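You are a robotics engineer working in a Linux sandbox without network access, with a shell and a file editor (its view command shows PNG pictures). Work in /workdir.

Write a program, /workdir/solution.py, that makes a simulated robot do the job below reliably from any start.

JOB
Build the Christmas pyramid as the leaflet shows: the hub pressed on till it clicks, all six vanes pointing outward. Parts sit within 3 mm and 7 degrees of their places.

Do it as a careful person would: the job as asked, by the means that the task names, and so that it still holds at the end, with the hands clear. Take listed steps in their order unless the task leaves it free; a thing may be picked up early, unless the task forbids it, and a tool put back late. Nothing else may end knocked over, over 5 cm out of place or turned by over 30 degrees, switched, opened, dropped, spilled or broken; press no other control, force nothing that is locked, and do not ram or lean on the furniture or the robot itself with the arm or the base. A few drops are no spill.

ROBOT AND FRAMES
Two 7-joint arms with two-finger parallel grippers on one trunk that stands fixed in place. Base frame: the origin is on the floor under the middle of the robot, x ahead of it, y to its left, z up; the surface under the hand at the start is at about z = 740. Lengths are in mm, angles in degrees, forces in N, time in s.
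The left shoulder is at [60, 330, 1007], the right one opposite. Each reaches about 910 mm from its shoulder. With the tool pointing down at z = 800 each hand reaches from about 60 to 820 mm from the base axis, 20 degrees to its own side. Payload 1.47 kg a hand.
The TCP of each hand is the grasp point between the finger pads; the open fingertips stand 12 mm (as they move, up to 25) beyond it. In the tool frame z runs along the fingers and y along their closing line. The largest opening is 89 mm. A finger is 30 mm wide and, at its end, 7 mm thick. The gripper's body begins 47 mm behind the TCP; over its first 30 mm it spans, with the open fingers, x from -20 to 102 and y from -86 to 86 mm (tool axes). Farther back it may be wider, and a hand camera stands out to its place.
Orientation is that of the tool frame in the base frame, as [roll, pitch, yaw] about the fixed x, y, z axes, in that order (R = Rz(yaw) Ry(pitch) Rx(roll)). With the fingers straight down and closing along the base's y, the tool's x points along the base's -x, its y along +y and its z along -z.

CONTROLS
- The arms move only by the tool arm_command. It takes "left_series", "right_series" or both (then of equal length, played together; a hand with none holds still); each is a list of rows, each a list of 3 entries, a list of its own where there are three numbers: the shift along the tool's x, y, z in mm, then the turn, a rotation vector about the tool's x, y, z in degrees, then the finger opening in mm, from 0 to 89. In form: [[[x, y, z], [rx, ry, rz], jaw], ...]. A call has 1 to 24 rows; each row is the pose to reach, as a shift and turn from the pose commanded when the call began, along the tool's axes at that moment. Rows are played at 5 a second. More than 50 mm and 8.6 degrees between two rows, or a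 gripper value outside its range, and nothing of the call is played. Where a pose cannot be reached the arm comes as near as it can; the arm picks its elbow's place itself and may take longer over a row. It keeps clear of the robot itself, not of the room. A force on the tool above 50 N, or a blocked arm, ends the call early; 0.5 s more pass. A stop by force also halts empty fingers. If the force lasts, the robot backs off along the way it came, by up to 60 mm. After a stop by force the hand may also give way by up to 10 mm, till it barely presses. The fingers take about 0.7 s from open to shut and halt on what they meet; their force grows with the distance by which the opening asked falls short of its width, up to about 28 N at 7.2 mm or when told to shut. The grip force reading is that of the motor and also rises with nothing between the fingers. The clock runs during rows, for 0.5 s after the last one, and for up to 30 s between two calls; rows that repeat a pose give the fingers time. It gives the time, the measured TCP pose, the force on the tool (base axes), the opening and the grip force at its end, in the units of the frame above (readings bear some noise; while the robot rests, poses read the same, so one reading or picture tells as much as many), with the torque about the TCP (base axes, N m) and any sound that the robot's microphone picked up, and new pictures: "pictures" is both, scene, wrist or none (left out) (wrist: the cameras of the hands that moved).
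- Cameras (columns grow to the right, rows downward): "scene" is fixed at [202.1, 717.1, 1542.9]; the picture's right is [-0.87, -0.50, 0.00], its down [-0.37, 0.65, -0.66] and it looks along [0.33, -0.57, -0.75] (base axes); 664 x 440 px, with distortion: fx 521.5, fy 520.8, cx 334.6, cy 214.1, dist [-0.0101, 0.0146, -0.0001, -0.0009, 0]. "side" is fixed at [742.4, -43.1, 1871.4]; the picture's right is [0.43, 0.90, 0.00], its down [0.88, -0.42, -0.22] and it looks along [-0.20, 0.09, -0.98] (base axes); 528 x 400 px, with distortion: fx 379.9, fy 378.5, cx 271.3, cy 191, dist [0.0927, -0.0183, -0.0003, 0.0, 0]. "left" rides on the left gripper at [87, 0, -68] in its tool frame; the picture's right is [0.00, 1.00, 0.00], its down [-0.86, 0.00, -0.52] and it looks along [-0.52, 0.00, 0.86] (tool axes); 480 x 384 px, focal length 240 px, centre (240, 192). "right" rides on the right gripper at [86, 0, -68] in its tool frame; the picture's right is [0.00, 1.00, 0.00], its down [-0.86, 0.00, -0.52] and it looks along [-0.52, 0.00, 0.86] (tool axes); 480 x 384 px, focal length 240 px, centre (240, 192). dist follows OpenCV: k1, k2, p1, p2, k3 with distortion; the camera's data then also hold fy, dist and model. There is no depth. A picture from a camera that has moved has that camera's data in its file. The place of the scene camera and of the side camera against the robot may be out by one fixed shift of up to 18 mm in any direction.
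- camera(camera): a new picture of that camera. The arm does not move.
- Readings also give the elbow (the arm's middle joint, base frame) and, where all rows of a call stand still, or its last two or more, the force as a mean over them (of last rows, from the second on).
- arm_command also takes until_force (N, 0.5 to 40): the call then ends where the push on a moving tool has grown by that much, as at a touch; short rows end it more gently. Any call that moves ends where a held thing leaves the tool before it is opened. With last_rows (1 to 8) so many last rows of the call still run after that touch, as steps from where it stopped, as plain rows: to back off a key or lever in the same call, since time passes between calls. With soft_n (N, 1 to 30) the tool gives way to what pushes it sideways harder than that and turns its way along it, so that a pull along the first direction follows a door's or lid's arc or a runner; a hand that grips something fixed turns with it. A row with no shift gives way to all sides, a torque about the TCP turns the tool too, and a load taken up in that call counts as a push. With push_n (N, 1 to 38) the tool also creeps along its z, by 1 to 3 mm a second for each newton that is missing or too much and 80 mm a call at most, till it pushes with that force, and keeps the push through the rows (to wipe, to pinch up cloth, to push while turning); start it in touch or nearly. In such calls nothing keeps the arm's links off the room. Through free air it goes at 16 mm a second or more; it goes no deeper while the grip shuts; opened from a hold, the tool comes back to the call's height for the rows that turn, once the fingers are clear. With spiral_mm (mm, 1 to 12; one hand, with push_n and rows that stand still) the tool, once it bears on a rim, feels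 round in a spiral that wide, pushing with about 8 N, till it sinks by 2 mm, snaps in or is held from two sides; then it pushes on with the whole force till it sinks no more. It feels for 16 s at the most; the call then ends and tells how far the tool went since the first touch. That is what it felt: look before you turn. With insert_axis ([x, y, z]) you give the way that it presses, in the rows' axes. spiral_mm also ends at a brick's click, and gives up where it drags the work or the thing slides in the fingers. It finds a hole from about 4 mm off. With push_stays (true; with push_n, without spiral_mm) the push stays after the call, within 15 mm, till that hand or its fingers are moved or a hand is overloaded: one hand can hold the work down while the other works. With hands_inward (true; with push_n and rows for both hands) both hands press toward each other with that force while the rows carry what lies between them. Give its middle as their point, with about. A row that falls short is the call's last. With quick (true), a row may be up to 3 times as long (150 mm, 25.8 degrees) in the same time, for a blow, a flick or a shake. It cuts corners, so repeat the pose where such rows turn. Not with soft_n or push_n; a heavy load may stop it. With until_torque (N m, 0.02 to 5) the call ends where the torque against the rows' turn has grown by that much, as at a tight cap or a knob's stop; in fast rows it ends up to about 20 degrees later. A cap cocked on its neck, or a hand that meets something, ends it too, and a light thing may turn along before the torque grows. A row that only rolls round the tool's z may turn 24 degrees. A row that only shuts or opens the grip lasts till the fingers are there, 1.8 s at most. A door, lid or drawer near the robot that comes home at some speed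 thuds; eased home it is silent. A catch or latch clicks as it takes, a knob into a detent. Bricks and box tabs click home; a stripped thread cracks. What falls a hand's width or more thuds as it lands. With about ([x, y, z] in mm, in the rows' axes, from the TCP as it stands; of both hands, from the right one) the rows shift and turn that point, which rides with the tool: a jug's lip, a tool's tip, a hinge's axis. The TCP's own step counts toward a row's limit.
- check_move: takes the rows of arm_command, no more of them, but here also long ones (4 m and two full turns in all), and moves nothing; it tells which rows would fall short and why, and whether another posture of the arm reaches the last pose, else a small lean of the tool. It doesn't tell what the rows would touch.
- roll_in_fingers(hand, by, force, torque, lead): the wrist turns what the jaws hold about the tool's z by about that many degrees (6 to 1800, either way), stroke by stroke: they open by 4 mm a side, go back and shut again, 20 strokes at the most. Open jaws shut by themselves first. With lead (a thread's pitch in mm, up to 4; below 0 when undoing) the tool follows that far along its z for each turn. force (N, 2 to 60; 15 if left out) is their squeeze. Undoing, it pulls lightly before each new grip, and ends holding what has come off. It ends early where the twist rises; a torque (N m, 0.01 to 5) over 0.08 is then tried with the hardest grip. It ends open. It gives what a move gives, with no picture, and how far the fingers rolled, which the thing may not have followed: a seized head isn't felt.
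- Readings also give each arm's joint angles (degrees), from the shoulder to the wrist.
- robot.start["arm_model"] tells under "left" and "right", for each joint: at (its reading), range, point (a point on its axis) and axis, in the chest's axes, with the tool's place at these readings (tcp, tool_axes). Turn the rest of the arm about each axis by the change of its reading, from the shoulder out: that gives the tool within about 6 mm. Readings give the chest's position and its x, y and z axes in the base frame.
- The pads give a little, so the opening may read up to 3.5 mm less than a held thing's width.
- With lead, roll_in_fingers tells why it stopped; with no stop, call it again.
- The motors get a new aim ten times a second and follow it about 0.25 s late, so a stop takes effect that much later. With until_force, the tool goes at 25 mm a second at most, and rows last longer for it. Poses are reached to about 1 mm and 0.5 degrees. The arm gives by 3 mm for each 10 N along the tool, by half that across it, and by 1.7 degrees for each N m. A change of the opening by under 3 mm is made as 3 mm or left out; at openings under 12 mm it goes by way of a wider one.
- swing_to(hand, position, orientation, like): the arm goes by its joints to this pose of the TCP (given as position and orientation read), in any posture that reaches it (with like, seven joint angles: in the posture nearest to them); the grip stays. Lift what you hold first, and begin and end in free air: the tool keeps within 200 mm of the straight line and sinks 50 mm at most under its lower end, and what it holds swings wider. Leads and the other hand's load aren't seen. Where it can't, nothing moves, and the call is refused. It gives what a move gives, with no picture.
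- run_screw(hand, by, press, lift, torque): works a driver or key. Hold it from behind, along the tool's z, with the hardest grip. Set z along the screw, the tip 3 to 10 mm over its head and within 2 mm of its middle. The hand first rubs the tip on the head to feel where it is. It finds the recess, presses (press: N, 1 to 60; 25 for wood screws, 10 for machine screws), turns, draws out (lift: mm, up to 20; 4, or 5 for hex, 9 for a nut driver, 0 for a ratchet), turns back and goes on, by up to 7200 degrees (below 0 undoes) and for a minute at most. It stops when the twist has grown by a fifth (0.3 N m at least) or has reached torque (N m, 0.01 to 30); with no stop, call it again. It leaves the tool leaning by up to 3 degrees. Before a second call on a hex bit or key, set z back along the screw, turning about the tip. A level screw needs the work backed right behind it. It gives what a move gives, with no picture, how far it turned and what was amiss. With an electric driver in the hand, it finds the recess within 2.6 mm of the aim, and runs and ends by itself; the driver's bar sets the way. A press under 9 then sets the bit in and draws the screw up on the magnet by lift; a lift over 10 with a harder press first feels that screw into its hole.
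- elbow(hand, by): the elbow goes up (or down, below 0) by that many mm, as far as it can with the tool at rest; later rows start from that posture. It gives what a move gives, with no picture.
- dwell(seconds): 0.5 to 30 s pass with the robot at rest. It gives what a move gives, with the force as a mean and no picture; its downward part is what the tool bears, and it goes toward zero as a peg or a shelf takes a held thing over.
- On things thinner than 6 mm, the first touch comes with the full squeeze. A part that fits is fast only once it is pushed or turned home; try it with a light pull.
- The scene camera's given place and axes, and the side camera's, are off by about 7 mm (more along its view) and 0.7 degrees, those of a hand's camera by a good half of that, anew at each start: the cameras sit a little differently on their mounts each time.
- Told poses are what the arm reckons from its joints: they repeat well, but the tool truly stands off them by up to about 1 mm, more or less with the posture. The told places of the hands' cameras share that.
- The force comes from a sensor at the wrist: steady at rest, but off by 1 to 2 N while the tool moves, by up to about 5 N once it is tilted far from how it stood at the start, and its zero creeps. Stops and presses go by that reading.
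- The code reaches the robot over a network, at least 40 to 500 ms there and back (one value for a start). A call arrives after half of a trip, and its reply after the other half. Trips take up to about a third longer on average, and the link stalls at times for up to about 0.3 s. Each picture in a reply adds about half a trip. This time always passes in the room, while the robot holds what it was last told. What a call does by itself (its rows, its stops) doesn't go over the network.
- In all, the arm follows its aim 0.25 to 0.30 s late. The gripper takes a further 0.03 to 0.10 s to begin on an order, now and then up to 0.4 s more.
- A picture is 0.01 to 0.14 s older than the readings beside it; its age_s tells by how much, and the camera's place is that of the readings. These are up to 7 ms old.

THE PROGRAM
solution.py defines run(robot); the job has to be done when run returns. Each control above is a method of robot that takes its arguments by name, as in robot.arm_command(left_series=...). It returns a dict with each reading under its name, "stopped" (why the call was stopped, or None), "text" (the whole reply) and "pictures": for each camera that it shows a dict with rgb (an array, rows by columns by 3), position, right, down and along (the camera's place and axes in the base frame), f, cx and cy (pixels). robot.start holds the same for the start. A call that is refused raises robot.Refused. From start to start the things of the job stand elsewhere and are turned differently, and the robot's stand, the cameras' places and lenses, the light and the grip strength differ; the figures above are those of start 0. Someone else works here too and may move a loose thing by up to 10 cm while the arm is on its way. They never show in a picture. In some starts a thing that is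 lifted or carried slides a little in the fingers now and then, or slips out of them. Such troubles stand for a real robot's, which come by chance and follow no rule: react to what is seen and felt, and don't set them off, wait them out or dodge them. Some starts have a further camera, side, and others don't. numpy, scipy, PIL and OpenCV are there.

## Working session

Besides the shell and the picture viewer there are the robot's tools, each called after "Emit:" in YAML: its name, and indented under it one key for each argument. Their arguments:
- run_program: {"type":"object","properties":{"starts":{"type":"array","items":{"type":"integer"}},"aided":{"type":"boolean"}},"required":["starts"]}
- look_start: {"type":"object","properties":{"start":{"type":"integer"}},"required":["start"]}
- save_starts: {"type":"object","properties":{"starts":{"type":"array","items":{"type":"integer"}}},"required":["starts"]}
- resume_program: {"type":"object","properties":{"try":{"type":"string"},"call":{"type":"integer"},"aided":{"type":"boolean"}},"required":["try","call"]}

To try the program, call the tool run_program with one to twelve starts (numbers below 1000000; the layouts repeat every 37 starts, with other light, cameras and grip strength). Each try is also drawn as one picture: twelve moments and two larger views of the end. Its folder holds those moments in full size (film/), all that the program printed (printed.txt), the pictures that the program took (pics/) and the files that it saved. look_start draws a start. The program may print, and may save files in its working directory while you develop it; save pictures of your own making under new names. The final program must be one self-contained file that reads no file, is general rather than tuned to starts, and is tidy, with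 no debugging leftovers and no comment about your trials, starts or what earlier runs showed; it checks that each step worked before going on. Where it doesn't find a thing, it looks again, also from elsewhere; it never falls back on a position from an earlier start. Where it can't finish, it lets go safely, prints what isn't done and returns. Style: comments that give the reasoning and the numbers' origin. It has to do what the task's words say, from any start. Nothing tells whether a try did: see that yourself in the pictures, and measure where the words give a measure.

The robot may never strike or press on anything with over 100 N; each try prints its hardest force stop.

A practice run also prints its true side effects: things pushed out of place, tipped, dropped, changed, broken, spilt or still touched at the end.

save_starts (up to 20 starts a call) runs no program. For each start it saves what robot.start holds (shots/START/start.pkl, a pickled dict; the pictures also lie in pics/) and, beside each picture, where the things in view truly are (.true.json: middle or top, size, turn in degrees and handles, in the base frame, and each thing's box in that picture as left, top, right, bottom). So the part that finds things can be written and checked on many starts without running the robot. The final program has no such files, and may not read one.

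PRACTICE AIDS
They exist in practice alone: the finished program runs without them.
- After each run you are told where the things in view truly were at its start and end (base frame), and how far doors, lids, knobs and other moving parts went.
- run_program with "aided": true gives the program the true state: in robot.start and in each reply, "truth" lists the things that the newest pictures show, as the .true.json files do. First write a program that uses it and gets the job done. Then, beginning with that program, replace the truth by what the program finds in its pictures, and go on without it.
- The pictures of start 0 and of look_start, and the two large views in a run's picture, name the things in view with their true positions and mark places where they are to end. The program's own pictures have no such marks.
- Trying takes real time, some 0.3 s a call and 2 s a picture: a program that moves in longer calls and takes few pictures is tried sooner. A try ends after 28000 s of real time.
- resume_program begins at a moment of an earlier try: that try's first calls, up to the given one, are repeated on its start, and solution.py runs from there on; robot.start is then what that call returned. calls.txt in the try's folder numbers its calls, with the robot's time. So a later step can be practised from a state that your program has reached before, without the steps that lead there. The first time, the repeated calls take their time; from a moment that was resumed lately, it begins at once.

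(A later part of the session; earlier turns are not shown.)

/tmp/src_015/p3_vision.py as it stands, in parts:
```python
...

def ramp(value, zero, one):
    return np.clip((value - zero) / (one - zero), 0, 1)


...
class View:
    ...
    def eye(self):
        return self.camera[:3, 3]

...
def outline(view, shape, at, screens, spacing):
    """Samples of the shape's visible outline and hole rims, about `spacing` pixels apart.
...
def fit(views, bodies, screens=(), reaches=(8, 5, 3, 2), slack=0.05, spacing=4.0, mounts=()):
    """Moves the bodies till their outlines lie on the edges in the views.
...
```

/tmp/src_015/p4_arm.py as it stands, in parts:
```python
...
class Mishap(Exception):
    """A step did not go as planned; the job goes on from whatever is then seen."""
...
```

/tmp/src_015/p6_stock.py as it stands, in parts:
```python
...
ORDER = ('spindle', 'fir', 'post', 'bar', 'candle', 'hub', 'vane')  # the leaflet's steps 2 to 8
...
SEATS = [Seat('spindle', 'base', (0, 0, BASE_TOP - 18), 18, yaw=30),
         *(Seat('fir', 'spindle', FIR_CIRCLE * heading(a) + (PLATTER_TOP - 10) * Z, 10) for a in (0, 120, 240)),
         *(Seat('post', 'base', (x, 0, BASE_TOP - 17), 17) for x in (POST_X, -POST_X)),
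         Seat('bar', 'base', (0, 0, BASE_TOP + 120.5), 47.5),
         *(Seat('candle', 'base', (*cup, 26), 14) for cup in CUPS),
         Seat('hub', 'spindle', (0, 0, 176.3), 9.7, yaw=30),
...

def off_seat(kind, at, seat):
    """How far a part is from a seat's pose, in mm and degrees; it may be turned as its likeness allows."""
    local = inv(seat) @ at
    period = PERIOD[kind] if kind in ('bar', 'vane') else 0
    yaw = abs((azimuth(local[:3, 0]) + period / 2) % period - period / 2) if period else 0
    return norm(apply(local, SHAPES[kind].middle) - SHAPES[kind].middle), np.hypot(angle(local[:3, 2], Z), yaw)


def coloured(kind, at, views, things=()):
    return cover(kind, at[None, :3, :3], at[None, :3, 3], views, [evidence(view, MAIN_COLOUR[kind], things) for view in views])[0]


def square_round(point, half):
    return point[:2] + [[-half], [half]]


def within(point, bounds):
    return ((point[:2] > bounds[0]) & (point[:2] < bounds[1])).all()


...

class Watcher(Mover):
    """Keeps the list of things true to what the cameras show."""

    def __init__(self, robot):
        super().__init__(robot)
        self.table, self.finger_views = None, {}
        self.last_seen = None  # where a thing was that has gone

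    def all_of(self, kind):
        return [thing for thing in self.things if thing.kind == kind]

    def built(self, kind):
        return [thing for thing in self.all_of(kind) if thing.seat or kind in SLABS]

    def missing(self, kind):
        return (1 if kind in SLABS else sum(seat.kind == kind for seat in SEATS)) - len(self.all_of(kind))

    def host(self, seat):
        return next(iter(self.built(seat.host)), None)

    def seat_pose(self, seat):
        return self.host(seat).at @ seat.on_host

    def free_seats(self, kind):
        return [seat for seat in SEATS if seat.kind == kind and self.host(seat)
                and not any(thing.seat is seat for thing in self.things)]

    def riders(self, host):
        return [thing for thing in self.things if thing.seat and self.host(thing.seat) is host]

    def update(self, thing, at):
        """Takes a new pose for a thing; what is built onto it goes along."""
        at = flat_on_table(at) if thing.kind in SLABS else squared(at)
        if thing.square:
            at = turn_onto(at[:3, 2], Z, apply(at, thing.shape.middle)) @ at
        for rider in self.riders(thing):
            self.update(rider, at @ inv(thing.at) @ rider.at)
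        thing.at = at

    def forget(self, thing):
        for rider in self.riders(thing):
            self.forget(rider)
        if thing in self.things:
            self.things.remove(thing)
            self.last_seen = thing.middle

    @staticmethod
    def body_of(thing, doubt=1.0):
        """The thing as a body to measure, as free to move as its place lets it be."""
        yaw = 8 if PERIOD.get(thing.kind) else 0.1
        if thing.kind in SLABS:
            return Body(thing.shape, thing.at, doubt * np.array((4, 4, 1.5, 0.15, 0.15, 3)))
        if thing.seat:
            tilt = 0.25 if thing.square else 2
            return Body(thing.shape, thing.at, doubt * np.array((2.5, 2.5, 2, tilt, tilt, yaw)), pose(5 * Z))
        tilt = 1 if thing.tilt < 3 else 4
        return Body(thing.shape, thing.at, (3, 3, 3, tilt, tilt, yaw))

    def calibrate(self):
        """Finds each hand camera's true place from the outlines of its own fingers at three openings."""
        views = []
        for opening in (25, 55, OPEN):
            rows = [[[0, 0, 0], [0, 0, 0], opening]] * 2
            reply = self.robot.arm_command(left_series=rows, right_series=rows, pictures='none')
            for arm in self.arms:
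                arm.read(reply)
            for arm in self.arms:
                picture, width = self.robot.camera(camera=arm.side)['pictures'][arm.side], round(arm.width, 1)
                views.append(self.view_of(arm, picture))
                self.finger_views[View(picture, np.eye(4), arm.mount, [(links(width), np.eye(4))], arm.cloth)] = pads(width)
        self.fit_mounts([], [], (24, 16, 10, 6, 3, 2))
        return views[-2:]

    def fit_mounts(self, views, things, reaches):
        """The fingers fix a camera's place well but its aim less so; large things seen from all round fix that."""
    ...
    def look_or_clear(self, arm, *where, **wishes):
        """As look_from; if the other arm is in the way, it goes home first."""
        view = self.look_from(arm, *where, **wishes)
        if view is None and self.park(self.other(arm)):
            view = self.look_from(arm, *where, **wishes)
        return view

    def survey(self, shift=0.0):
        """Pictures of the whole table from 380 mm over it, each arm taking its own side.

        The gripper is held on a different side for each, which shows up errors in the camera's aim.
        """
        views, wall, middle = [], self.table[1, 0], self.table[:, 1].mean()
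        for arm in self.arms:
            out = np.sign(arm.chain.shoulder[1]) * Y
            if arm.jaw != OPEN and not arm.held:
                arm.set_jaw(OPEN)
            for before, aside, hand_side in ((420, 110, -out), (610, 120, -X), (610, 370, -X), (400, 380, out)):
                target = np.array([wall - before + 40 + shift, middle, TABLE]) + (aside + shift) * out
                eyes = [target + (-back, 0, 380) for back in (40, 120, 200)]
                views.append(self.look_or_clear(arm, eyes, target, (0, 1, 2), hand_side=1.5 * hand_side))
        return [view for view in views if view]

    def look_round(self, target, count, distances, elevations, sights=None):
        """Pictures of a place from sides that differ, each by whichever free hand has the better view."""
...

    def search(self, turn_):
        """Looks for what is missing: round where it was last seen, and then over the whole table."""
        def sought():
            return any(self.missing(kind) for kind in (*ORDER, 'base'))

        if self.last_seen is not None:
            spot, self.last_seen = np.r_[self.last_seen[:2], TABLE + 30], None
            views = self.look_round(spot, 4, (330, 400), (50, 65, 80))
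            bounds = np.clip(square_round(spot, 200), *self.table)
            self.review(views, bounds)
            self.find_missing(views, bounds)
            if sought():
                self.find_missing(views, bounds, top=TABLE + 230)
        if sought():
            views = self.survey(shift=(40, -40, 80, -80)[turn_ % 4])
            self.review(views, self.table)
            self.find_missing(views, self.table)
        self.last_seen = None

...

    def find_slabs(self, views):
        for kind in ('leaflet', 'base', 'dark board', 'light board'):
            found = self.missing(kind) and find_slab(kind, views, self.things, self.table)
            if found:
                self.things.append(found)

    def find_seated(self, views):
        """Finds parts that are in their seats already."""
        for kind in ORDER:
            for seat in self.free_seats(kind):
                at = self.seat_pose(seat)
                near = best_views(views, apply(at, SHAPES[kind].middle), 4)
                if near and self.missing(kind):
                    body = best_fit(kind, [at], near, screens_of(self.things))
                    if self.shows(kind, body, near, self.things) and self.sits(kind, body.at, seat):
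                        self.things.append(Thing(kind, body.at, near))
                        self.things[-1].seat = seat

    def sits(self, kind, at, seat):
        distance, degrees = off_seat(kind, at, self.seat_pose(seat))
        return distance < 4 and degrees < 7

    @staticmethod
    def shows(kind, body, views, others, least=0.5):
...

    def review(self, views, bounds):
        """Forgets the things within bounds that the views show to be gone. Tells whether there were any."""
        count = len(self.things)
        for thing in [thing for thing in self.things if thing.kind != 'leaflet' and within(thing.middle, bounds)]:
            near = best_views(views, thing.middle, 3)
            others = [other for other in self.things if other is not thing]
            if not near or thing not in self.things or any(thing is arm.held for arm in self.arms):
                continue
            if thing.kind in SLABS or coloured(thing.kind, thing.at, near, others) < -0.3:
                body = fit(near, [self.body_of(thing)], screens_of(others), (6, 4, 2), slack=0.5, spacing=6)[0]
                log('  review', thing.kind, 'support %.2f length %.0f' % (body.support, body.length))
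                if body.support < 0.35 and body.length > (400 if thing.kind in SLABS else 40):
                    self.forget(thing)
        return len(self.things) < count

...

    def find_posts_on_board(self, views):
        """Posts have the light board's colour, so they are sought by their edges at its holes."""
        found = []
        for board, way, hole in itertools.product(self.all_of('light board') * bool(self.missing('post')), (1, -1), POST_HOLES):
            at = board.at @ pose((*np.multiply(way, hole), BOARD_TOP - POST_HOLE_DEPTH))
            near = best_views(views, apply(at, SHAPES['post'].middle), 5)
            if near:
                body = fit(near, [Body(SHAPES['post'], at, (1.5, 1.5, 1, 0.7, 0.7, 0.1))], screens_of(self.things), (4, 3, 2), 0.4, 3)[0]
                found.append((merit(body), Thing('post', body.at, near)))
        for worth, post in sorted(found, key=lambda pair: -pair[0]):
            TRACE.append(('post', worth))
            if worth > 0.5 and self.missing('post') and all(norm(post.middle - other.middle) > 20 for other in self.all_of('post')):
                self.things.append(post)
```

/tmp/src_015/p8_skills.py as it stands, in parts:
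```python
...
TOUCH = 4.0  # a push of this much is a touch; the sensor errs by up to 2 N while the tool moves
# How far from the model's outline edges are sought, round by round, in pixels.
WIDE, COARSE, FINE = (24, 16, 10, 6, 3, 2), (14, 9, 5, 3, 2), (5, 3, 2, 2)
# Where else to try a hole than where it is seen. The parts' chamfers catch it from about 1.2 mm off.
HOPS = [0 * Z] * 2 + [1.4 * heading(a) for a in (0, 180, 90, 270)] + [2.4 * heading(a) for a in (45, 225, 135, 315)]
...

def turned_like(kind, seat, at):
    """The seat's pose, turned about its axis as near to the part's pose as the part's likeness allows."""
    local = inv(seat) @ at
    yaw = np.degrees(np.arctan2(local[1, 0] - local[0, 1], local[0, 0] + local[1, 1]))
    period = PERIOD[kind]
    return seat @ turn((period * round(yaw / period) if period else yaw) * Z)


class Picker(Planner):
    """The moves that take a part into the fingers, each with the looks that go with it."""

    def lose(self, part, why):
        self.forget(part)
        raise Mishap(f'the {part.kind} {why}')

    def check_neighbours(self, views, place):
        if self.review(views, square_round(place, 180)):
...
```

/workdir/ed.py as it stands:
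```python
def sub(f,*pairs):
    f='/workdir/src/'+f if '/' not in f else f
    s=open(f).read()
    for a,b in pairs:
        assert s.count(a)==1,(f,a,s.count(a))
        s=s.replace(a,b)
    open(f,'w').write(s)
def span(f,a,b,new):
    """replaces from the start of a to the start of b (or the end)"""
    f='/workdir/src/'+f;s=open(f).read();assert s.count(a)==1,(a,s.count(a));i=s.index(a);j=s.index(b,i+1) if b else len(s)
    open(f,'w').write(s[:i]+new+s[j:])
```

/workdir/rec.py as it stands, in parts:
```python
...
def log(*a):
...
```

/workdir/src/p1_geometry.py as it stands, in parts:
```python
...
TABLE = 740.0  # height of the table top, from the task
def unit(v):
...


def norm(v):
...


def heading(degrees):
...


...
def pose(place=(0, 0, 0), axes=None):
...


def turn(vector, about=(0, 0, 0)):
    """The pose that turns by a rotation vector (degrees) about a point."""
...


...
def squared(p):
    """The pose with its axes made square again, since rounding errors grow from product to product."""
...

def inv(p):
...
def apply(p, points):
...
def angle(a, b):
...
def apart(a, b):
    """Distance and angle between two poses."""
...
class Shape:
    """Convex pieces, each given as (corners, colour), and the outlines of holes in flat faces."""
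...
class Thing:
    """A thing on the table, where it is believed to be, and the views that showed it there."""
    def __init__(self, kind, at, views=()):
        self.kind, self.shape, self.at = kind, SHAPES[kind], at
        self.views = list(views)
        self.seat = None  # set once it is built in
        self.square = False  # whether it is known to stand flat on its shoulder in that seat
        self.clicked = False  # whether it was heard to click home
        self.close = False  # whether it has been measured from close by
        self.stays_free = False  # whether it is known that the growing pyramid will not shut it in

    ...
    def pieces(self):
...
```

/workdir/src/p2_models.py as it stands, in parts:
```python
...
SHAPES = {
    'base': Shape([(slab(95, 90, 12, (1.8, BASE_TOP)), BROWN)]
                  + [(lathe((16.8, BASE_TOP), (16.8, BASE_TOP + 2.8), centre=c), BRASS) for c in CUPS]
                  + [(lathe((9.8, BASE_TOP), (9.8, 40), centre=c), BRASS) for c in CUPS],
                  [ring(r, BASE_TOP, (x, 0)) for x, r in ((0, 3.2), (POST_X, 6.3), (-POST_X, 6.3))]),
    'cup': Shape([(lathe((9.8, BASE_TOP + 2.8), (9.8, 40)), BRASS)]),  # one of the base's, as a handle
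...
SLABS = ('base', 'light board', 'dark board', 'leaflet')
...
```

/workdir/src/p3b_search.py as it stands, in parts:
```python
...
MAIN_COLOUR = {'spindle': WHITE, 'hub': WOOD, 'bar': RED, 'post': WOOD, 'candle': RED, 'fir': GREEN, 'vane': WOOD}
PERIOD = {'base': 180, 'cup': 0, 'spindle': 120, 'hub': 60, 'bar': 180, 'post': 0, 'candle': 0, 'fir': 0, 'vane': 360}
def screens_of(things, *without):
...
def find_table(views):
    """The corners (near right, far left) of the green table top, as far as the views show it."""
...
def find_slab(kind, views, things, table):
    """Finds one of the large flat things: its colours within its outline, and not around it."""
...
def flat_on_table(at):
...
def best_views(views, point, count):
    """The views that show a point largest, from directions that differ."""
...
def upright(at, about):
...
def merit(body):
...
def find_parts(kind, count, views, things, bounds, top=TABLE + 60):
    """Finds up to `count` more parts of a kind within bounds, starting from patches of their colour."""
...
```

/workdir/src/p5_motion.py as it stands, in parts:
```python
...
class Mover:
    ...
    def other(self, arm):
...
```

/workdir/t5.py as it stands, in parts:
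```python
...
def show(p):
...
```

```bash
cd /workdir && cat ed.py rec.py lg.sh && grep -n -A22 "^hub" runs/015_start2/printed.txt | cut -c1-150 | tail -0; grep -n "push" -B3 -A2 runs/015_start2/printed.txt | cut -c1-140 | head -30; grep -h "push" runs/015_start5/printed.txt runs/015_start7/printed.txt runs/015_start22/printed.txt | cut -c1-100
```

```text
def sub(f,*pairs):
    f='/workdir/src/'+f if '/' not in f else f
    s=open(f).read()
    for a,b in pairs:
        assert s.count(a)==1,(f,a,s.count(a))
        s=s.replace(a,b)
    open(f,'w').write(s)
def span(f,a,b,new):
    """replaces from the start of a to the start of b (or the end)"""
    f='/workdir/src/'+f;s=open(f).read();assert s.count(a)==1,(a,s.count(a));i=s.index(a);j=s.index(b,i+1) if b else len(s)
    open(f,'w').write(s[:i]+new+s[j:])


# ---- development recorder ----
import pickle as _pickle, time as _time, sys as _sys
np.set_printoptions(precision=2, suppress=True, linewidth=200)
_logf = []
def log(*a):
    if not _logf: _logf.extend([open('log.txt', 'w'), open('states.pkl', 'wb')])
    if not _M: return
    m = _M[-1]; n = getattr(m.robot, 'n', 0)
    print(n, ' '.join(' '.join(str(x) for x in a).split()), file=_logf[0], flush=True)
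    _pickle.dump(dict(n=n, label=str(a[0]), things=[(t.kind, t.at, SEATS.index(t.seat) if t.seat else None) for t in m.things], table=m.table,
                      arms=[(b.mount.at, b.joints, b.at, b.width, m.things.index(b.held) if b.held in m.things else None) for b in m.arms]), _logf[1]); _logf[1].flush()
_M = []
_init = Mover.__init__
def _i(s, robot): _init(s, robot); _M.append(s)
Mover.__init__ = _i
def _sh(h): return f"{h.arm.side[0]}w{h.grip.width:.0f}l{h.lean}t{angle(h.end.tool[:3,2],-Z):.0f}({h.weakness:.1f},{h.cost:.1f})"
def show(p): return f"{p.cost:.1f} "+_sh(p.pick)+('=>' if p.meeting else '-')+_sh(p.place)
class Recorder:
    def __init__(s, robot):
        s.r = robot; s.start = robot.start; s.Refused = robot.Refused; s.f = open('rec.pkl', 'wb'); s.n = 0; s.t = 0
        s.put(('start', {}, robot.start))
    def put(s, x):
        n, k, r = x
        if isinstance(r, dict):
            r = dict(r); r['pictures'] = {c: {**p, 'rgb': cv2.imencode('.png', p['rgb'])[1]} for c, p in (r.get('pictures') or {}).items() if c in ('left', 'right')}
        _pickle.dump((n, k, r, _time.process_time()), s.f); s.f.flush()
    def __getattr__(s, name):
        def call(**k):
            s.n += 1
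            try: r = getattr(s.r, name)(**k)
            except s.Refused as e:
                s.put((name, k, str(e))); raise
            s.t = r.get('t', s.t); s.put((name, k, r)); return r
        return call
_run = run
def run(robot):
    _run(Recorder(robot))
#!/bin/bash
# lg.sh run from to
awk -v a=${2:-0} -v b=${3:-99999} '$1>=a && $1<=b' /workdir/runs/$1/log.txt | grep -v -E "^[0-9]+ \[" | sed -E 's/stopped in row [0-9]+ \((left|right) hand\): the force on the tool changed.*/touch/' | cut -c1-130
```

```bash
cd /workdir && for s in 2 5 7 22; do grep -B3 -A1 "push" runs/015_start$s/log.txt | cut -c1-110; echo; done; tail -n 12 runs/015_start7/log.txt | cut -c1-150; tail -n 5 runs/015_start5/log.txt | cut -c1-150
```

```text
614 ! l touch
614 lower to -2.0 got 3.6 [0.3 0.5 0.4]
617 work [0.72 0.87 0.95] unsure 0.10 1.35 slip [ 0.1 -0. -0.1 0.1 0. 0. ] h 3.9
617 push 0.0 [0. 0. 0.]
618 push 0.1 [ 0.3 -0.1 2.1]
619 push 0.4 [ 0.1 -0.3 4.6]
620 push 0.6 [-0.1 -0.1 5.6]
621 push 1.1 [-0.1 -0.2 7.3]
622 push 2.2 [-0.1 -0.1 7.1]
623 push 3.3 [-0. -0.2 7.2]
624 push 5.0 [-0.2 -0.2 7.2]
625 push 5.9 [-0.1 -0.2 7.1]
626 push 9.3 [-0.9 0.8 5.9]
632 seated merit 0.14 [-1.4 -0.8 -5.4] [-1. 1.2 0.1]
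--
780 ! l touch
780 lower to -2.0 got 2.8 [-0.5 0.7 2.3]
783 work [0.83 0.76 0.64] unsure 0.20 0.39 slip [-0.9 -0.1 0.8 0.1 -0.2 -0.3] h 2.2
783 push 0.0 [0. 0. 0.]
784 push 0.1 [-0.3 -0.1 2.1]
785 push 0.2 [-0.4 0.3 6.2]
786 push 0.2 [-0.5 0.6 8.3]
787 push 0.3 [-0.5 0.4 11.6]
788 push 0.7 [-0.5 0.3 13.3]
789 push 0.9 [-0.4 0.1 15.1]
790 push 0.9 [-0.3 -0.2 16.6]
791 ! l None snap
791 push 1.8 [-0.4 0.1 18.5]
797 seated merit 0.74 [0.2 0.5 0.7] [-0.4 0.1 0.9]

717 line_up off [-0.6 -0.6 4.9] [0.1 0.1 0.4]
720 lower to -2.0 got 1.4 [-0.1 0.5 4.6]
723 work [0.91 0.9 0.93] unsure 0.11 0.63 slip [-0. 0. 0. -0. -0. -0.] h 1.3
723 push 0.0 [0. 0. 0.]
724 push 0.1 [-0.1 -0.1 1.2]
725 push 0.1 [0.1 0. 2.2]
726 push 0.2 [-0.3 -0.2 4.5]
727 push 0.3 [-0.4 -0.2 5.8]
728 push 0.6 [-0.4 -0.7 8. ]
729 push 0.7 [-0.1 -0.5 8.9]
730 push 1.1 [-0.4 -0.3 11.1]
731 push 1.0 [-0.4 -0.2 12.3]
732 ! r None snap
732 push 2.0 [-0.2 -0.3 12.6]
738 seated merit 0.93 [-0.3 0.5 -0. ] [-0.2 -0. -0.5]

624 line_up off [2.4 6.1 6.3] [-1.6 0.8 -0.3]
627 lower to -2.0 got 0.1 [0.3 0. 2.8]
630 work [0.82 0.85 0.95] unsure 0.11 0.82 slip [-0.6 -0.1 -0.2 0. -0.1 -6. ] h 0.3
630 push 0.0 [0. 0. 0.]
631 push -0.0 [-0.1 0. 2.8]
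632 push 0.0 [-0.4 0.3 4.1]
633 push 0.0 [-0.6 0.5 6.6]
634 push 0.0 [-0.6 0.3 7.8]
635 push 0.1 [-0.5 0.2 9.1]
636 push 0.3 [-0.3 0.1 11.2]
637 push 0.3 [-0.2 0.1 12.2]
638 push 0.5 [-0.3 -0.1 13.5]
639 ! l None snap
639 push 1.8 [-0.2 0.1 14.7]
645 seated merit 0.97 [-0.4 0.1 -0.7] [-0. -0.6 0. ]

725 ! l touch
725 lower to -2.0 got 3.8 [-0.1 1.4 1.7]
728 work [0.7 0.93 0.93] unsure 0.10 0.71 slip [-0.1 -0. 2.4 -0. -0.3 -0.1] h 4.1
728 push 0.0 [0. 0. 0.]
729 push 0.1 [-0. 0.1 1.8]
730 push 0.2 [-0.1 0.1 4.6]
731 push -0.0 [-0.2 0.2 5.7]
732 push 0.2 [-0.2 0.3 7.8]
733 push 0.2 [-0. 0.1 9. ]
734 push 0.4 [-0.2 -0. 10. ]
735 push 1.3 [-0. -0.1 11. ]
736 push 2.5 [-0.1 0.2 10.5]
737 push 4.5 [-0. -0. 10.4]
738 push 6.3 [-0.1 -0. 10.4]
739 push 7.9 [-0.3 1.9 12.5]
740 push 11.4 [-0.7 1.5 8. ]
746 seated merit 0.08 [ 0.2 -0.1 -7.7] [-1.1 1.1 -0.3]
--
804 line_up off [-0.3 -0.1 5.4] [-0.4 0.1 -0.4]
807 lower to -2.0 got 0.1 [-0.1 -0.2 3.4]
810 work [0.89 0.88 0.94] unsure 0.13 0.56 slip [-0. 0.1 -0.2 -0.1 0.1 -0.2] h 0.4
810 push 0.0 [0. 0. 0.]
811 push -0.0 [-0.3 -0.1 1.8]
812 push 0.1 [-0.6 -0.2 4.9]
813 push -0.1 [-0.5 -0.2 6.4]
814 push 0.3 [-0.5 -0.2 9.2]
815 push 0.5 [-0.5 -0. 10.9]
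816 push 0.6 [-0.6 0.3 13.3]
817 ! r None snap
817 push 1.3 [-0.7 -0.1 13.7]
823 seated merit 0.94 [ 0.6 0. -0.5] [ 0. -0. 1.]

844 lower to -2.0 got 0.4 [ 0.5 -0.1 3.4]
847 work [0.91 0.74] unsure 0.46 0.25 slip [-0.5 -0.1 -0.3 -0.2 -0.1 0.2] h 0.7
852 seated merit 0.80 [-0.2 -0.3 0.2] [-0.1 3.4 0.1]
852 MISHAP no vane can be gripped
852 MISHAP no vane can be gripped
852 MISHAP no vane can be gripped
852 MISHAP no vane can be gripped
852 MISHAP no vane can be gripped
852 MISHAP no vane can be gripped
852 MISHAP no vane can be gripped
852 MISHAP no vane can be gripped
852 MISHAP no vane can be gripped
1007 MISHAP the right arm finds no clear way
1007 vane t=1327 cpu 143 6.5 rw2l-180t39(2.2,0.7)=>lw6l10t9(0.3,1.7) [ 858. -321. 750.] tilt 86
1010 confirm vane merit 0.85 moved 0.8
1010 [0.88 0.77] unsure 0.36 [ 858.3 -321.6 749.7] tilt 86.4
1010 MISHAP the right arm finds no clear way
```

```bash
cd /workdir && ./lg.sh 015_start2 585 770 | cut -c1-120; sed -n 1,60p rp.py
```

```text
586 held merit 0.96 [-0.1 -0. -0. 0.1 -0.2 0. ] width 64.0
586 deliver 0.4 lw64l0t0(0.0,0.0)-lw64l0t0(0.0,0.4)
589 host [0.72 0.9 ] [ 1.2 3.5 0.7 -4.3 3.5 1.2] eye [ 113. -195. 57.]
589 deliver 0.4 lw64l0t0(0.0,0.0)-lw64l0t6(0.0,0.4)
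592 host [0.65 0.91] [ 0. -0.9 -0.2 -0.6 0.3 0.6] eye [ 112. -194. 57.]
602 peeks 2
606 work [0.64 0.95 0.95] unsure 0.10 1.08 slip [ 0.1 -0. -0.1 0.1 -0.1 0.1] h 26.1
606 line_up off [3.9 1.5 8.4] [ 0.1 -0.5 -0.2]
611 work [0.67 0.93 0.95] unsure 0.10 0.70 slip [ 0.1 -0. -0.1 0.1 -0.1 0.1] h 18.4
611 line_up off [0.8 0. 6.2] [ 0.1 0.2 -0.4]
614 ! l touch
614 lower to -2.0 got 3.6 [0.3 0.5 0.4]
617 work [0.72 0.87 0.95] unsure 0.10 1.35 slip [ 0.1 -0. -0.1 0.1 0. 0. ] h 3.9
617 push 0.0 [0. 0. 0.]
618 push 0.1 [ 0.3 -0.1 2.1]
619 push 0.4 [ 0.1 -0.3 4.6]
620 push 0.6 [-0.1 -0.1 5.6]
621 push 1.1 [-0.1 -0.2 7.3]
622 push 2.2 [-0.1 -0.1 7.1]
623 push 3.3 [-0. -0.2 7.2]
624 push 5.0 [-0.2 -0.2 7.2]
625 push 5.9 [-0.1 -0.2 7.1]
626 push 9.3 [-0.9 0.8 5.9]
632 seated merit 0.14 [-1.4 -0.8 -5.4] [-1. 1.2 0.1]
639 seated merit 0.13 [-1.4 -0.8 -5.4] [-1. 1.2 0.1]
639 MISHAP the hub is not in its seat
639 search ['hub']
651 review base support 0.91 length 1635
651 found; missing []
651 hub t=924 cpu 138 3.4 lw64l-75t16(0.0,2.2)-lw64l-75t75(0.0,1.2) [611. 112. 772.] tilt 90
655 confirm hub merit 0.88 moved 1.1
655 review light board support 0.90 length 347
655 review candle support 0.02 length 151
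655 MISHAP something is no longer where it was
655 search ['candle']
668 review base support 0.86 length 1939
668 review light board support 0.98 length 1565
668 found; missing []
675 confirm candle merit 0.85 moved 1.8
675 review base support 0.97 length 558
675 review light board support 1.00 length 214
678 confirm candle merit 0.85 moved 6.7
681 reach_in short 0.8 [ 1.2 -0.6 0.2]
682 pinch width 14.1 of 13.8 [ 0.9 -1.2 0.2]
686 held merit 0.79 [ 0.3 0. 0.4 0. 0.3 -0.3] width 14.1
686 deliver None
686 lay_down at [352. -30. 749.]
690 held merit 0.79 [ 0.8 0. 0.3 0. 0.1 -0.2] width 14.1
692 ! r touch
694 MISHAP the candle could not be brought to a seat as it was held
694 candle t=1008 cpu 161 3.9 rw14l90t0(1.1,0.4)-rw14l90t90(1.1,2.5) [320. -12. 748.] tilt 90
697 confirm candle merit 0.88 moved 6.4
697 candle t=1015 cpu 167 4.1 rw14l90t3(1.1,0.6)-rw14l90t90(1.1,2.5) [318. -18. 748.] tilt 87
700 confirm candle merit 0.86 moved 4.1
703 reach_in short 0.6 [ 0.4 0. -0.3]
704 pinch width 13.7 of 13.8 [ 0.4 0.1 -0.3]
708 held merit 0.73 [-0.1 0.1 -0.2 -0. -0.2 -0.4] width 13.7
708 deliver 2.4 rw14l90t0(0.0,0.0)-rw14l90t90(0.0,2.4)
711 host [0.62] [-0.2 1.9 -0.6 -0. -0. -0.1] eye [172. 144. 62.]
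711 review base support 0.70 length 294
711 review light board support 0.48 length 738
715 peeks 0
720 work [0.77 0.83] unsure 0.33 0.27 slip [-0.4 0.2 0. -0. -0.1 -0.8] h 33.8
720 line_up off [ 0.1 0.3 11.8] [0.5 0.1 0. ]
725 work [0.76 0.77] unsure 0.36 0.27 slip [ 0. 0.1 0.3 -0. 0.2 -0.9] h 22.4
725 line_up off [-0.6 -0.4 5.9] [-0.1 0.5 -0. ]
728 lower to -2.0 got 0.3 [ 3.2 -1.2 6.5]
731 work [0.71 0.71] unsure 0.66 0.23 slip [ 0.2 0. 0.5 0. 0. -0.1] h 0.5
736 seated merit 0.85 [ 0.9 -0.2 -0.3] [-0.1 -0.4 0. ]
736 hub t=1075 cpu 178 3.5 lw64l-75t16(0.0,2.3)-lw64l-75t75(0.0,1.2) [611. 112. 771.] tilt 90
744 confirm hub merit 0.90 moved 0.7
744 review base support 0.70 length 605
744 review light board support 0.84 length 437
747 confirm hub merit 0.89 moved 0.8
750 reach_in short 0.6 [ 0.3 0.2 -0.3]
751 pinch width 64.0 of 63.8 [ 0.2 0.2 -0.1]
755 held merit 0.76 [-0.2 -0.1 0.5 0. -0.1 -0.2] width 64.0
755 deliver 1.4 lw64l-75t17(0.0,0.0)-lw64l-75t75(0.0,1.4)
759 host [0.73 0.83] [ 4.1 0.9 1.1 -1.4 1.6 -0. ] eye [ 34. -197. 247.]
759 review base support 0.99 length 391
759 deliver 1.5 lw64l-75t17(0.0,0.0)-lw64l-75t77(0.0,1.5)
762 host [0.72 0.88] [-0.4 1.9 0.1 -4.8 -0. 2.7] eye [ 172. -145. 58.]
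762 review base support 0.91 length 372
762 deliver 1.5 lw64l-75t17(0.0,0.0)-lw64l-75t78(0.0,1.5)
765 host [0.7 0.88] [-0.6 -0.1 -0.7 0.1 0.4 -0.7] eye [ 172. -145. 57.]
765 review base support 0.90 length 334
from dev import *
from tr import truth
def load(run):
    out=[];f=open(f'/workdir/runs/{run}/rec.pkl','rb')
    while True:
        try: out.append(pickle.load(f))
        except (EOFError,pickle.UnpicklingError): return out
def unpack(r):
    r=dict(r);r['pictures']={c:{**p,'rgb':cv2.imdecode(p['rgb'],1)} for c,p in r['pictures'].items()};return r
def views_of(run,upto=None):
    """Mover after calibration, and all later views, by call number"""
    rec=load(run);rb=Replay(rec);m=Watcher(rb);vs={-k-1:v for k,v in enumerate(m.calibrate())}
    for n,(name,k,r,_) in enumerate(rec):
        if n<=rb.n or isinstance(r,str) or (upto and n not in upto and name=='camera'): continue
        if name=='camera': a=m.arms[k['camera']=='right'];vs[n]=m.view_of(a,unpack(r)['pictures'][a.side])
        elif 'left_position' in r:
            for a in m.arms: a.read(r)
    return m,vs
class End(BaseException): pass
class Replay:
    class Refused(Exception): pass
    def __init__(s,rec,stop=None): s.rec=rec;s.start=unpack(rec[0][2]);s.n=0;s.stop=stop or len(rec)
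    def __getattr__(s,name):
        def call(**k):
            s.n+=1
            if s.n>=s.stop: raise End()
            n,kk,r,_=s.rec[s.n]
            if n!=name: raise End(f'diverged at {s.n}: {n} vs {name}')
            if isinstance(r,str): raise s.Refused(r)
            return unpack(r)
        return call
def states(run):
    out=[];f=open(f'/workdir/runs/{run}/states.pkl','rb')
    while True:
        try: out.append(pickle.load(f))
        except (EOFError,pickle.UnpicklingError): return out
class Run:
    """m at a state; views by call number"""
    def __init__(s,run):
        from fake import Fake
        s.rec=load(run);s.st=states(run);s.m=Builder(Fake(unpack(s.rec[0][2])));s.at(s.st[0]['n'])
    def at(s,n,k=-1):
        st=[x for x in s.st if x['n']<=n];st=[x for x in st if x['n']==st[-1]['n']][k];m=s.m;m.things=[]
        for kind,at,seat in st['things']: m.things.append(Thing(kind,at));m.things[-1].seat=None if seat is None else SEATS[seat]
        m.table=st['table'];m.lowest=TABLE;m.wall=m.table[1,0]-10
        for a,(mo,j,at,w,h) in zip(m.arms,st['arms']):
            a.mount.at=mo;a.joints=j;a.at=at;a.width=w;a.held=None if h is None else m.things[h]
            if a.held: a.in_hand=inv(at)@a.held.at;a.hold=Hold(a,a.held,min((g for g in GRIPS if g.kind==a.held.kind),key=lambda g:abs(g.width-w)),0,inv(a.in_hand),0,[],None)
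        return m
    def view(s,n):
        name,k,r,_=s.rec[n];m=s.m;keep=[(a.at,a.joints,a.width,a.held) for a in m.arms]
        prev=next(x[2] for x in s.rec[n::-1] if not isinstance(x[2],str) and 'left_position' in x[2])
        for a in m.arms: a.held=None;a.read(prev)
        a=m.arms[k['camera']=='right'];v=m.view_of(a,unpack(r)['pictures'][a.side])
        for a,x in zip(m.arms,keep): a.at,a.joints,a.width,a.held=x
        return v
    def last(s,n):
        """the pictures just before call n (inclusive)"""
        out=[]
        while s.rec[n][0] in('camera','dwell'): out=[n]*(s.rec[n][0]=='camera')+out;n-=1
```

```bash
cd /workdir && cat > e1.py <<'EOF'
from ed import *
sub('p1_geometry.py',
 ("        self.clicked = False  # whether it was heard to click home\n", "        self.home = kind != 'hub'  # whether it needs no more pressing, once it is in its seat\n"))
span('p6_stock.py','def off_seat(','def coloured(','''def yaw_between(a, b):
    """How far the second pose is turned about the first one's z."""
    local = inv(a) @ b
    return np.degrees(np.arctan2(local[1, 0] - local[0, 1], local[0, 0] + local[1, 1]))


def turned_like(kind, goal, at):
    """The goal, turned about its axis as near to a pose as the part's likeness allows."""
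    yaw, period = yaw_between(goal, at), PERIOD[kind]
    return goal @ turn((period * round(yaw / period) if period else yaw) * Z)


''')
span('p6_stock.py','class Watcher(','    def all_of(','''class Stock(Mover):
    """The list of things, and how they are built onto each other."""

    def __init__(self, robot):
        super().__init__(robot)
        self.last_seen = None  # where a thing was that has gone, or is in doubt

''')
span('p6_stock.py','    def missing(','    def host(','''    def loose(self, kind):
        return [thing for thing in self.all_of(kind) if not thing.seat]

    def missing(self, kind):
        return (1 if kind in SLABS else sum(seat.kind == kind for seat in SEATS)) - len(self.all_of(kind))

''')
span('p6_stock.py','    def riders(','    @staticmethod\n    def body_of','''    def riders(self, host):
        """All that is built onto a thing, and onto that in turn."""
        first = [thing for thing in self.things if thing.seat and self.host(thing.seat) is host]
        return first + [thing for rider in first for thing in self.riders(rider)]

    def pinned(self, thing):
        """Whether a later part holds a built one in its place."""
        return bool(thing.seat and self.built({'spindle': 'bar', 'post': 'bar', 'bar': 'hub'}.get(thing.kind)))

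    def sits(self, kind, at, seat):
        """Whether a part is in a seat. A hub that is not pressed home yet rests higher."""
        local = inv(self.seat_pose(seat)) @ at
        off = apply(local, seat.depth * Z) - seat.depth * Z
        yaw = yaw_between(turned_like(kind, np.eye(4), local), local) if kind in ('bar', 'vane') else 0
        return norm(off[:2]) < 4 and abs(off[2]) < 3 + seat.depth * (kind == 'hub') and np.hypot(angle(local[:3, 2], Z), yaw) < 7

    def install(self, part, seat):
        """Notes a part as built in. Some stand flat on their shoulders, and the bar holds the spindle upright."""
        part.seat = seat
        upright_now = [part] * (part.kind in ('post', 'bar', 'hub') and part.tilt < 1.5) + self.built('spindle') * (part.kind == 'bar')
        for thing in upright_now:
            thing.square = True
            self.update(thing, thing.at)

    def carry(self, thing, at):
        move = at @ inv(thing.at)
        for moved in (thing, *self.riders(thing)):
            moved.at = squared(move @ moved.at)

    def update(self, thing, at):
        """Takes a new pose for a thing, as far as its place allows it; what is built onto it goes along."""
        if thing.kind in SLABS:
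            at = flat_on_table(at)
        elif thing.square:
            at = upright(at, thing.shape.middle)
        if thing.kind == 'spindle' and self.pinned(thing):
            # The bar's hole leaves the rod 0.7 mm of play.
            off = (self.built('bar')[0].at - at)[:3, 3] * (X + Y)
            at = pose(unit(off) * max(norm(off) - 0.6, 0)) @ at
        if thing.kind == 'hub' and thing.seat:
            spindle = self.host(thing.seat)
            self.carry(spindle, spindle.at @ turn(yaw_between(thing.at, at) * Z))
        self.carry(thing, at)

    def forget(self, thing):
        gone = [thing, *self.riders(thing)]
        self.things = [other for other in self.things if other not in gone]
        self.last_seen = thing.middle

''')
sub('p6_stock.py',("    def calibrate(self):",'''
class Watcher(Stock):
    """Keeps the list of things true to what the cameras show."""

    def __init__(self, robot):
        super().__init__(robot)
        self.table, self.finger_views, self.searches = None, {}, 0

    def calibrate(self):'''),
 ('''                eyes = [target + (-back, 0, 380) for back in (40, 120, 200)]
                views.append(self.look_or_clear(arm, eyes, target, (0, 1, 2), hand_side=1.5 * hand_side))''',
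  '''                eyes = [target + (-back, 0, up) for up in (380, 440) for back in (40, 120, 200)]
                views.append(self.look_or_clear(arm, eyes, target, (0, 1, 2, 1.5, 2.5, 3.5), hand_side=1.5 * hand_side))'''))
span('p6_stock.py','    def search(','    def find_slabs(','''    def fly_high(self):
        """While a thing may be anywhere, the hands stay over the tallest: the spindle, or the pyramid."""
        tops = [apply(thing.at, thing.shape.points)[:, 2].max() for thing in self.things if thing.seat]
        self.keep_over = max([TABLE + 195, *tops])

    def sought(self):
        return any(self.missing(kind) for kind in (*ORDER, 'base'))

    def first_look(self):
        self.fly_high()
        views = self.calibrate()
        self.table = find_table(views)
        if self.table is None:
            raise Mishap('the table is not to be seen')
        self.wall = self.table[1, 0] - 150  # the leaflet's upper edge is some 100 mm from the wall
        views += self.survey()
        self.table = find_table(views)
        self.find_slabs(views)
        self.fit_mounts(views, [thing for thing in self.things if thing.kind != 'leaflet'], (6, 4, 3, 2, 2))
        self.find_missing(views, self.table)
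        if self.sought():
            self.search()

    def search(self):
        """Looks for what is amiss: round where it was last seen, over the whole table, and into the pyramid.

        Each search takes other viewpoints than the one before.
        """
        log('search', [k for k in SHAPES if k != 'cup' and self.missing(k)], self.last_seen)
        spot, shift = self.last_seen, (0, 40, -40, 80, -80)[self.searches % 5]
        self.searches += 1
        self.fly_high()
        if spot is not None:
            spot = np.r_[spot[:2] + shift / 2, TABLE + 30]
            self.take_stock(self.look_round(spot, 4, (330, 400, 470), (50, 65, 80)), square_round(spot, 200))
        if spot is None or self.sought():
            self.take_stock(self.survey(shift or 20), self.table)
        self.keep_over = None
        for base in self.all_of('base') * self.sought():
            views = self.look_round(base.middle + (70 + shift / 2) * Z, 4, (280, 350), (25, 40, 55))
            self.take_stock(views, square_round(base.middle, 170), top=TABLE + 250)
        self.last_seen = None
        log(' found; missing', [k for k in SHAPES if k != 'cup' and self.missing(k)])

    def take_stock(self, views, bounds, top=TABLE + 60):
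        bounds = np.clip(bounds, *self.table)
        self.refind_base(views)
        self.refind_rotor(views)
        self.review(views, bounds)
        self.find_missing(views, bounds, top)

    def refind_base(self, views):
        """Measures the base again. If it has been moved, all that is built on it has gone along."""
        for base in self.all_of('base'):
            def fitted(at):
                return fit(views, [self.body_of(Thing('base', at))], screens_of(others), COARSE, slack=0.5, spacing=6)[0]

            others = [thing for thing in self.things if thing not in (base, *self.riders(base))]
            body = fitted(base.at)
            found = merit(body) < 0.6 and body.length > 400 and find_slab('base', views, others, self.table)
            if found:
                body = max(body, fitted(turned_like('base', found.at, base.at)), key=merit)
            log('  refind base %.2f %.0f' % (merit(body), body.length), np.round(apart(base.at, body.at), 1))
            if merit(body) > 0.45 and body.length > 400:
                self.update(base, body.at)

    def refind_rotor(self, views):
        """The rotor turns at a touch, and without the bar it tips by 3 degrees. It is fitted as a whole."""
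        def fitted(at):
            body = self.body_of(top, 1.5)
            body.shape, body.at, body.guess = whole, at, at
            return fit(views, [body], screens, COARSE, slack=1.0, spacing=5)[0]

        def worth(body):
            """Of poses that look alike, the one nearest to the old is believed."""
            return merit(body) - 0.1 * ramp(apart(body.at, top.at)[1], 0, 15) - apart(body.at, top.at)[1] / 3000

        for top in (self.built('hub') + self.built('spindle'))[:1]:
            parts = [top, *self.riders(top)]
            whole = Shape([(apply(inv(top.at), corners), colour) for part in parts
                           for corners, colour in zip(part.pieces(), part.shape.colours)], top.shape.holes)
            screens = screens_of(self.things, *parts)
            best = first = fitted(top.at)
            if merit(best) < 0.72 and best.length > 150:
                tips = [turn(3.3 * heading(a), top.at[:3, 3]) @ upright(top.at, 0 * Z) for a in range(0, 360, 60)]
                best = max([best, *map(fitted, tips * (not top.square))], key=worth)
                half = 180 if len(parts) > 1 else PERIOD[top.kind] // 2
                best = max([best, *(fitted(best.at @ turn(yaw * Z)) for yaw in range(-half, half, 12))], key=worth)
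            log('  rotor %.2f -> %.2f' % (merit(first), merit(best)), '%.0f' % best.length, np.round(apart(top.at, best.at), 1))
            if merit(best) > 0.5 and best.length > 150:
                self.update(top, best.at)

''')
sub('p6_stock.py',('''            if found:
                self.things.append(found)

    def find_seated''','''            if found:
                self.things.append(found)
        if not self.missing('leaflet'):
            self.wall = self.table[1, 0] - 10

    def find_seated'''),
 ("                        self.things[-1].seat = seat\n","                        self.install(self.things[-1], seat)\n"),
 ('''    def sits(self, kind, at, seat):
        distance, degrees = off_seat(kind, at, self.seat_pose(seat))
        return distance < 4 and degrees < 7

''',''))
span('p6_stock.py','    def review(','    def find_posts_on_board(','''    def gone(self, thing, views):
        """Whether the views show the thing's place, and there neither its colour nor its outline."""
        near, others = best_views(views, thing.middle, 3), [other for other in self.things if other is not thing]
        if not near or (thing.kind not in SLABS and coloured(thing.kind, thing.at, near, others) > -0.3):
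            return False
        body = fit(near, [self.body_of(thing)], screens_of(others), (6, 4, 2), slack=0.5, spacing=6)[0]
        if body.support < 0.6: log('  review', thing.kind, 'support %.2f length %.0f' % (body.support, body.length))
        return body.support < 0.35 and body.length > (400 if thing.kind in SLABS else 40)

    def review(self, views, bounds, sure=True):
        """Finds the things within bounds that are gone, and forgets them.

        Views that are not `sure` only cast doubt on the pyramid, which a search then clears up.
        """
        held = [arm.held for arm in self.arms]
        for thing in list(self.things):
            if (thing in self.things and thing not in held and thing.kind != 'leaflet' and not self.pinned(thing)
                    and within(thing.middle, bounds) and self.gone(thing, views)):
                if thing.kind == 'base' or (thing.seat and not sure):
                    self.last_seen = thing.middle
                    return
                self.forget(thing)

    def find_missing(self, views, bounds, top=TABLE + 60):
        self.find_slabs(views)
        self.find_seated(views)
        for kind in MAIN_COLOUR:
            if kind == 'post':
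                self.find_posts_on_board(views)
            if self.missing(kind):
                self.things += find_parts(kind, self.missing(kind), views, self.things, bounds, top)
        for part in [part for kind in ORDER for part in self.loose(kind) if not any(part is arm.held for arm in self.arms)]:
            for seat in self.free_seats(part.kind):
                if self.sits(part.kind, part.at, seat):
                    self.install(part, seat)

''')
sub('p3_vision.py',("def ramp(value, zero, one):",'''# How far from a model's outline edges are sought, round by round, in pixels.
WIDE, COARSE, FINE = (24, 16, 10, 6, 3, 2), (14, 9, 5, 3, 2), (5, 3, 2, 2)


def ramp(value, zero, one):'''))
sub('p6_stock.py',("self.fit_mounts([], [], (24, 16, 10, 6, 3, 2))","self.fit_mounts([], [], WIDE)"))
sub('p8_skills.py',('''# How far from the model's outline edges are sought, round by round, in pixels.
WIDE, COARSE, FINE = (24, 16, 10, 6, 3, 2), (14, 9, 5, 3, 2), (5, 3, 2, 2)
''',''))
span('p8_skills.py','def turned_like(','class Picker(','')
EOF
python e1.py && sed -n '/^class Stock/,/^class Watcher/p' src/p6_stock.py | tail -22
```

```text
            self.carry(spindle, spindle.at @ turn(yaw_between(thing.at, at) * Z))
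        self.carry(thing, at)

    def forget(self, thing):
        gone = [thing, *self.riders(thing)]
        self.things = [other for other in self.things if other not in gone]
        self.last_seen = thing.middle

    @staticmethod
    def body_of(thing, doubt=1.0):
        """The thing as a body to measure, as free to move as its place lets it be."""
        yaw = 8 if PERIOD.get(thing.kind) else 0.1
        if thing.kind in SLABS:
            return Body(thing.shape, thing.at, doubt * np.array((4, 4, 1.5, 0.15, 0.15, 3)))
        if thing.seat:
            tilt = 0.25 if thing.square else 2
            return Body(thing.shape, thing.at, doubt * np.array((2.5, 2.5, 2, tilt, tilt, yaw)), pose(5 * Z))
        tilt = 1 if thing.tilt < 3 else 4
        return Body(thing.shape, thing.at, (3, 3, 3, tilt, tilt, yaw))


class Watcher(Stock):
```

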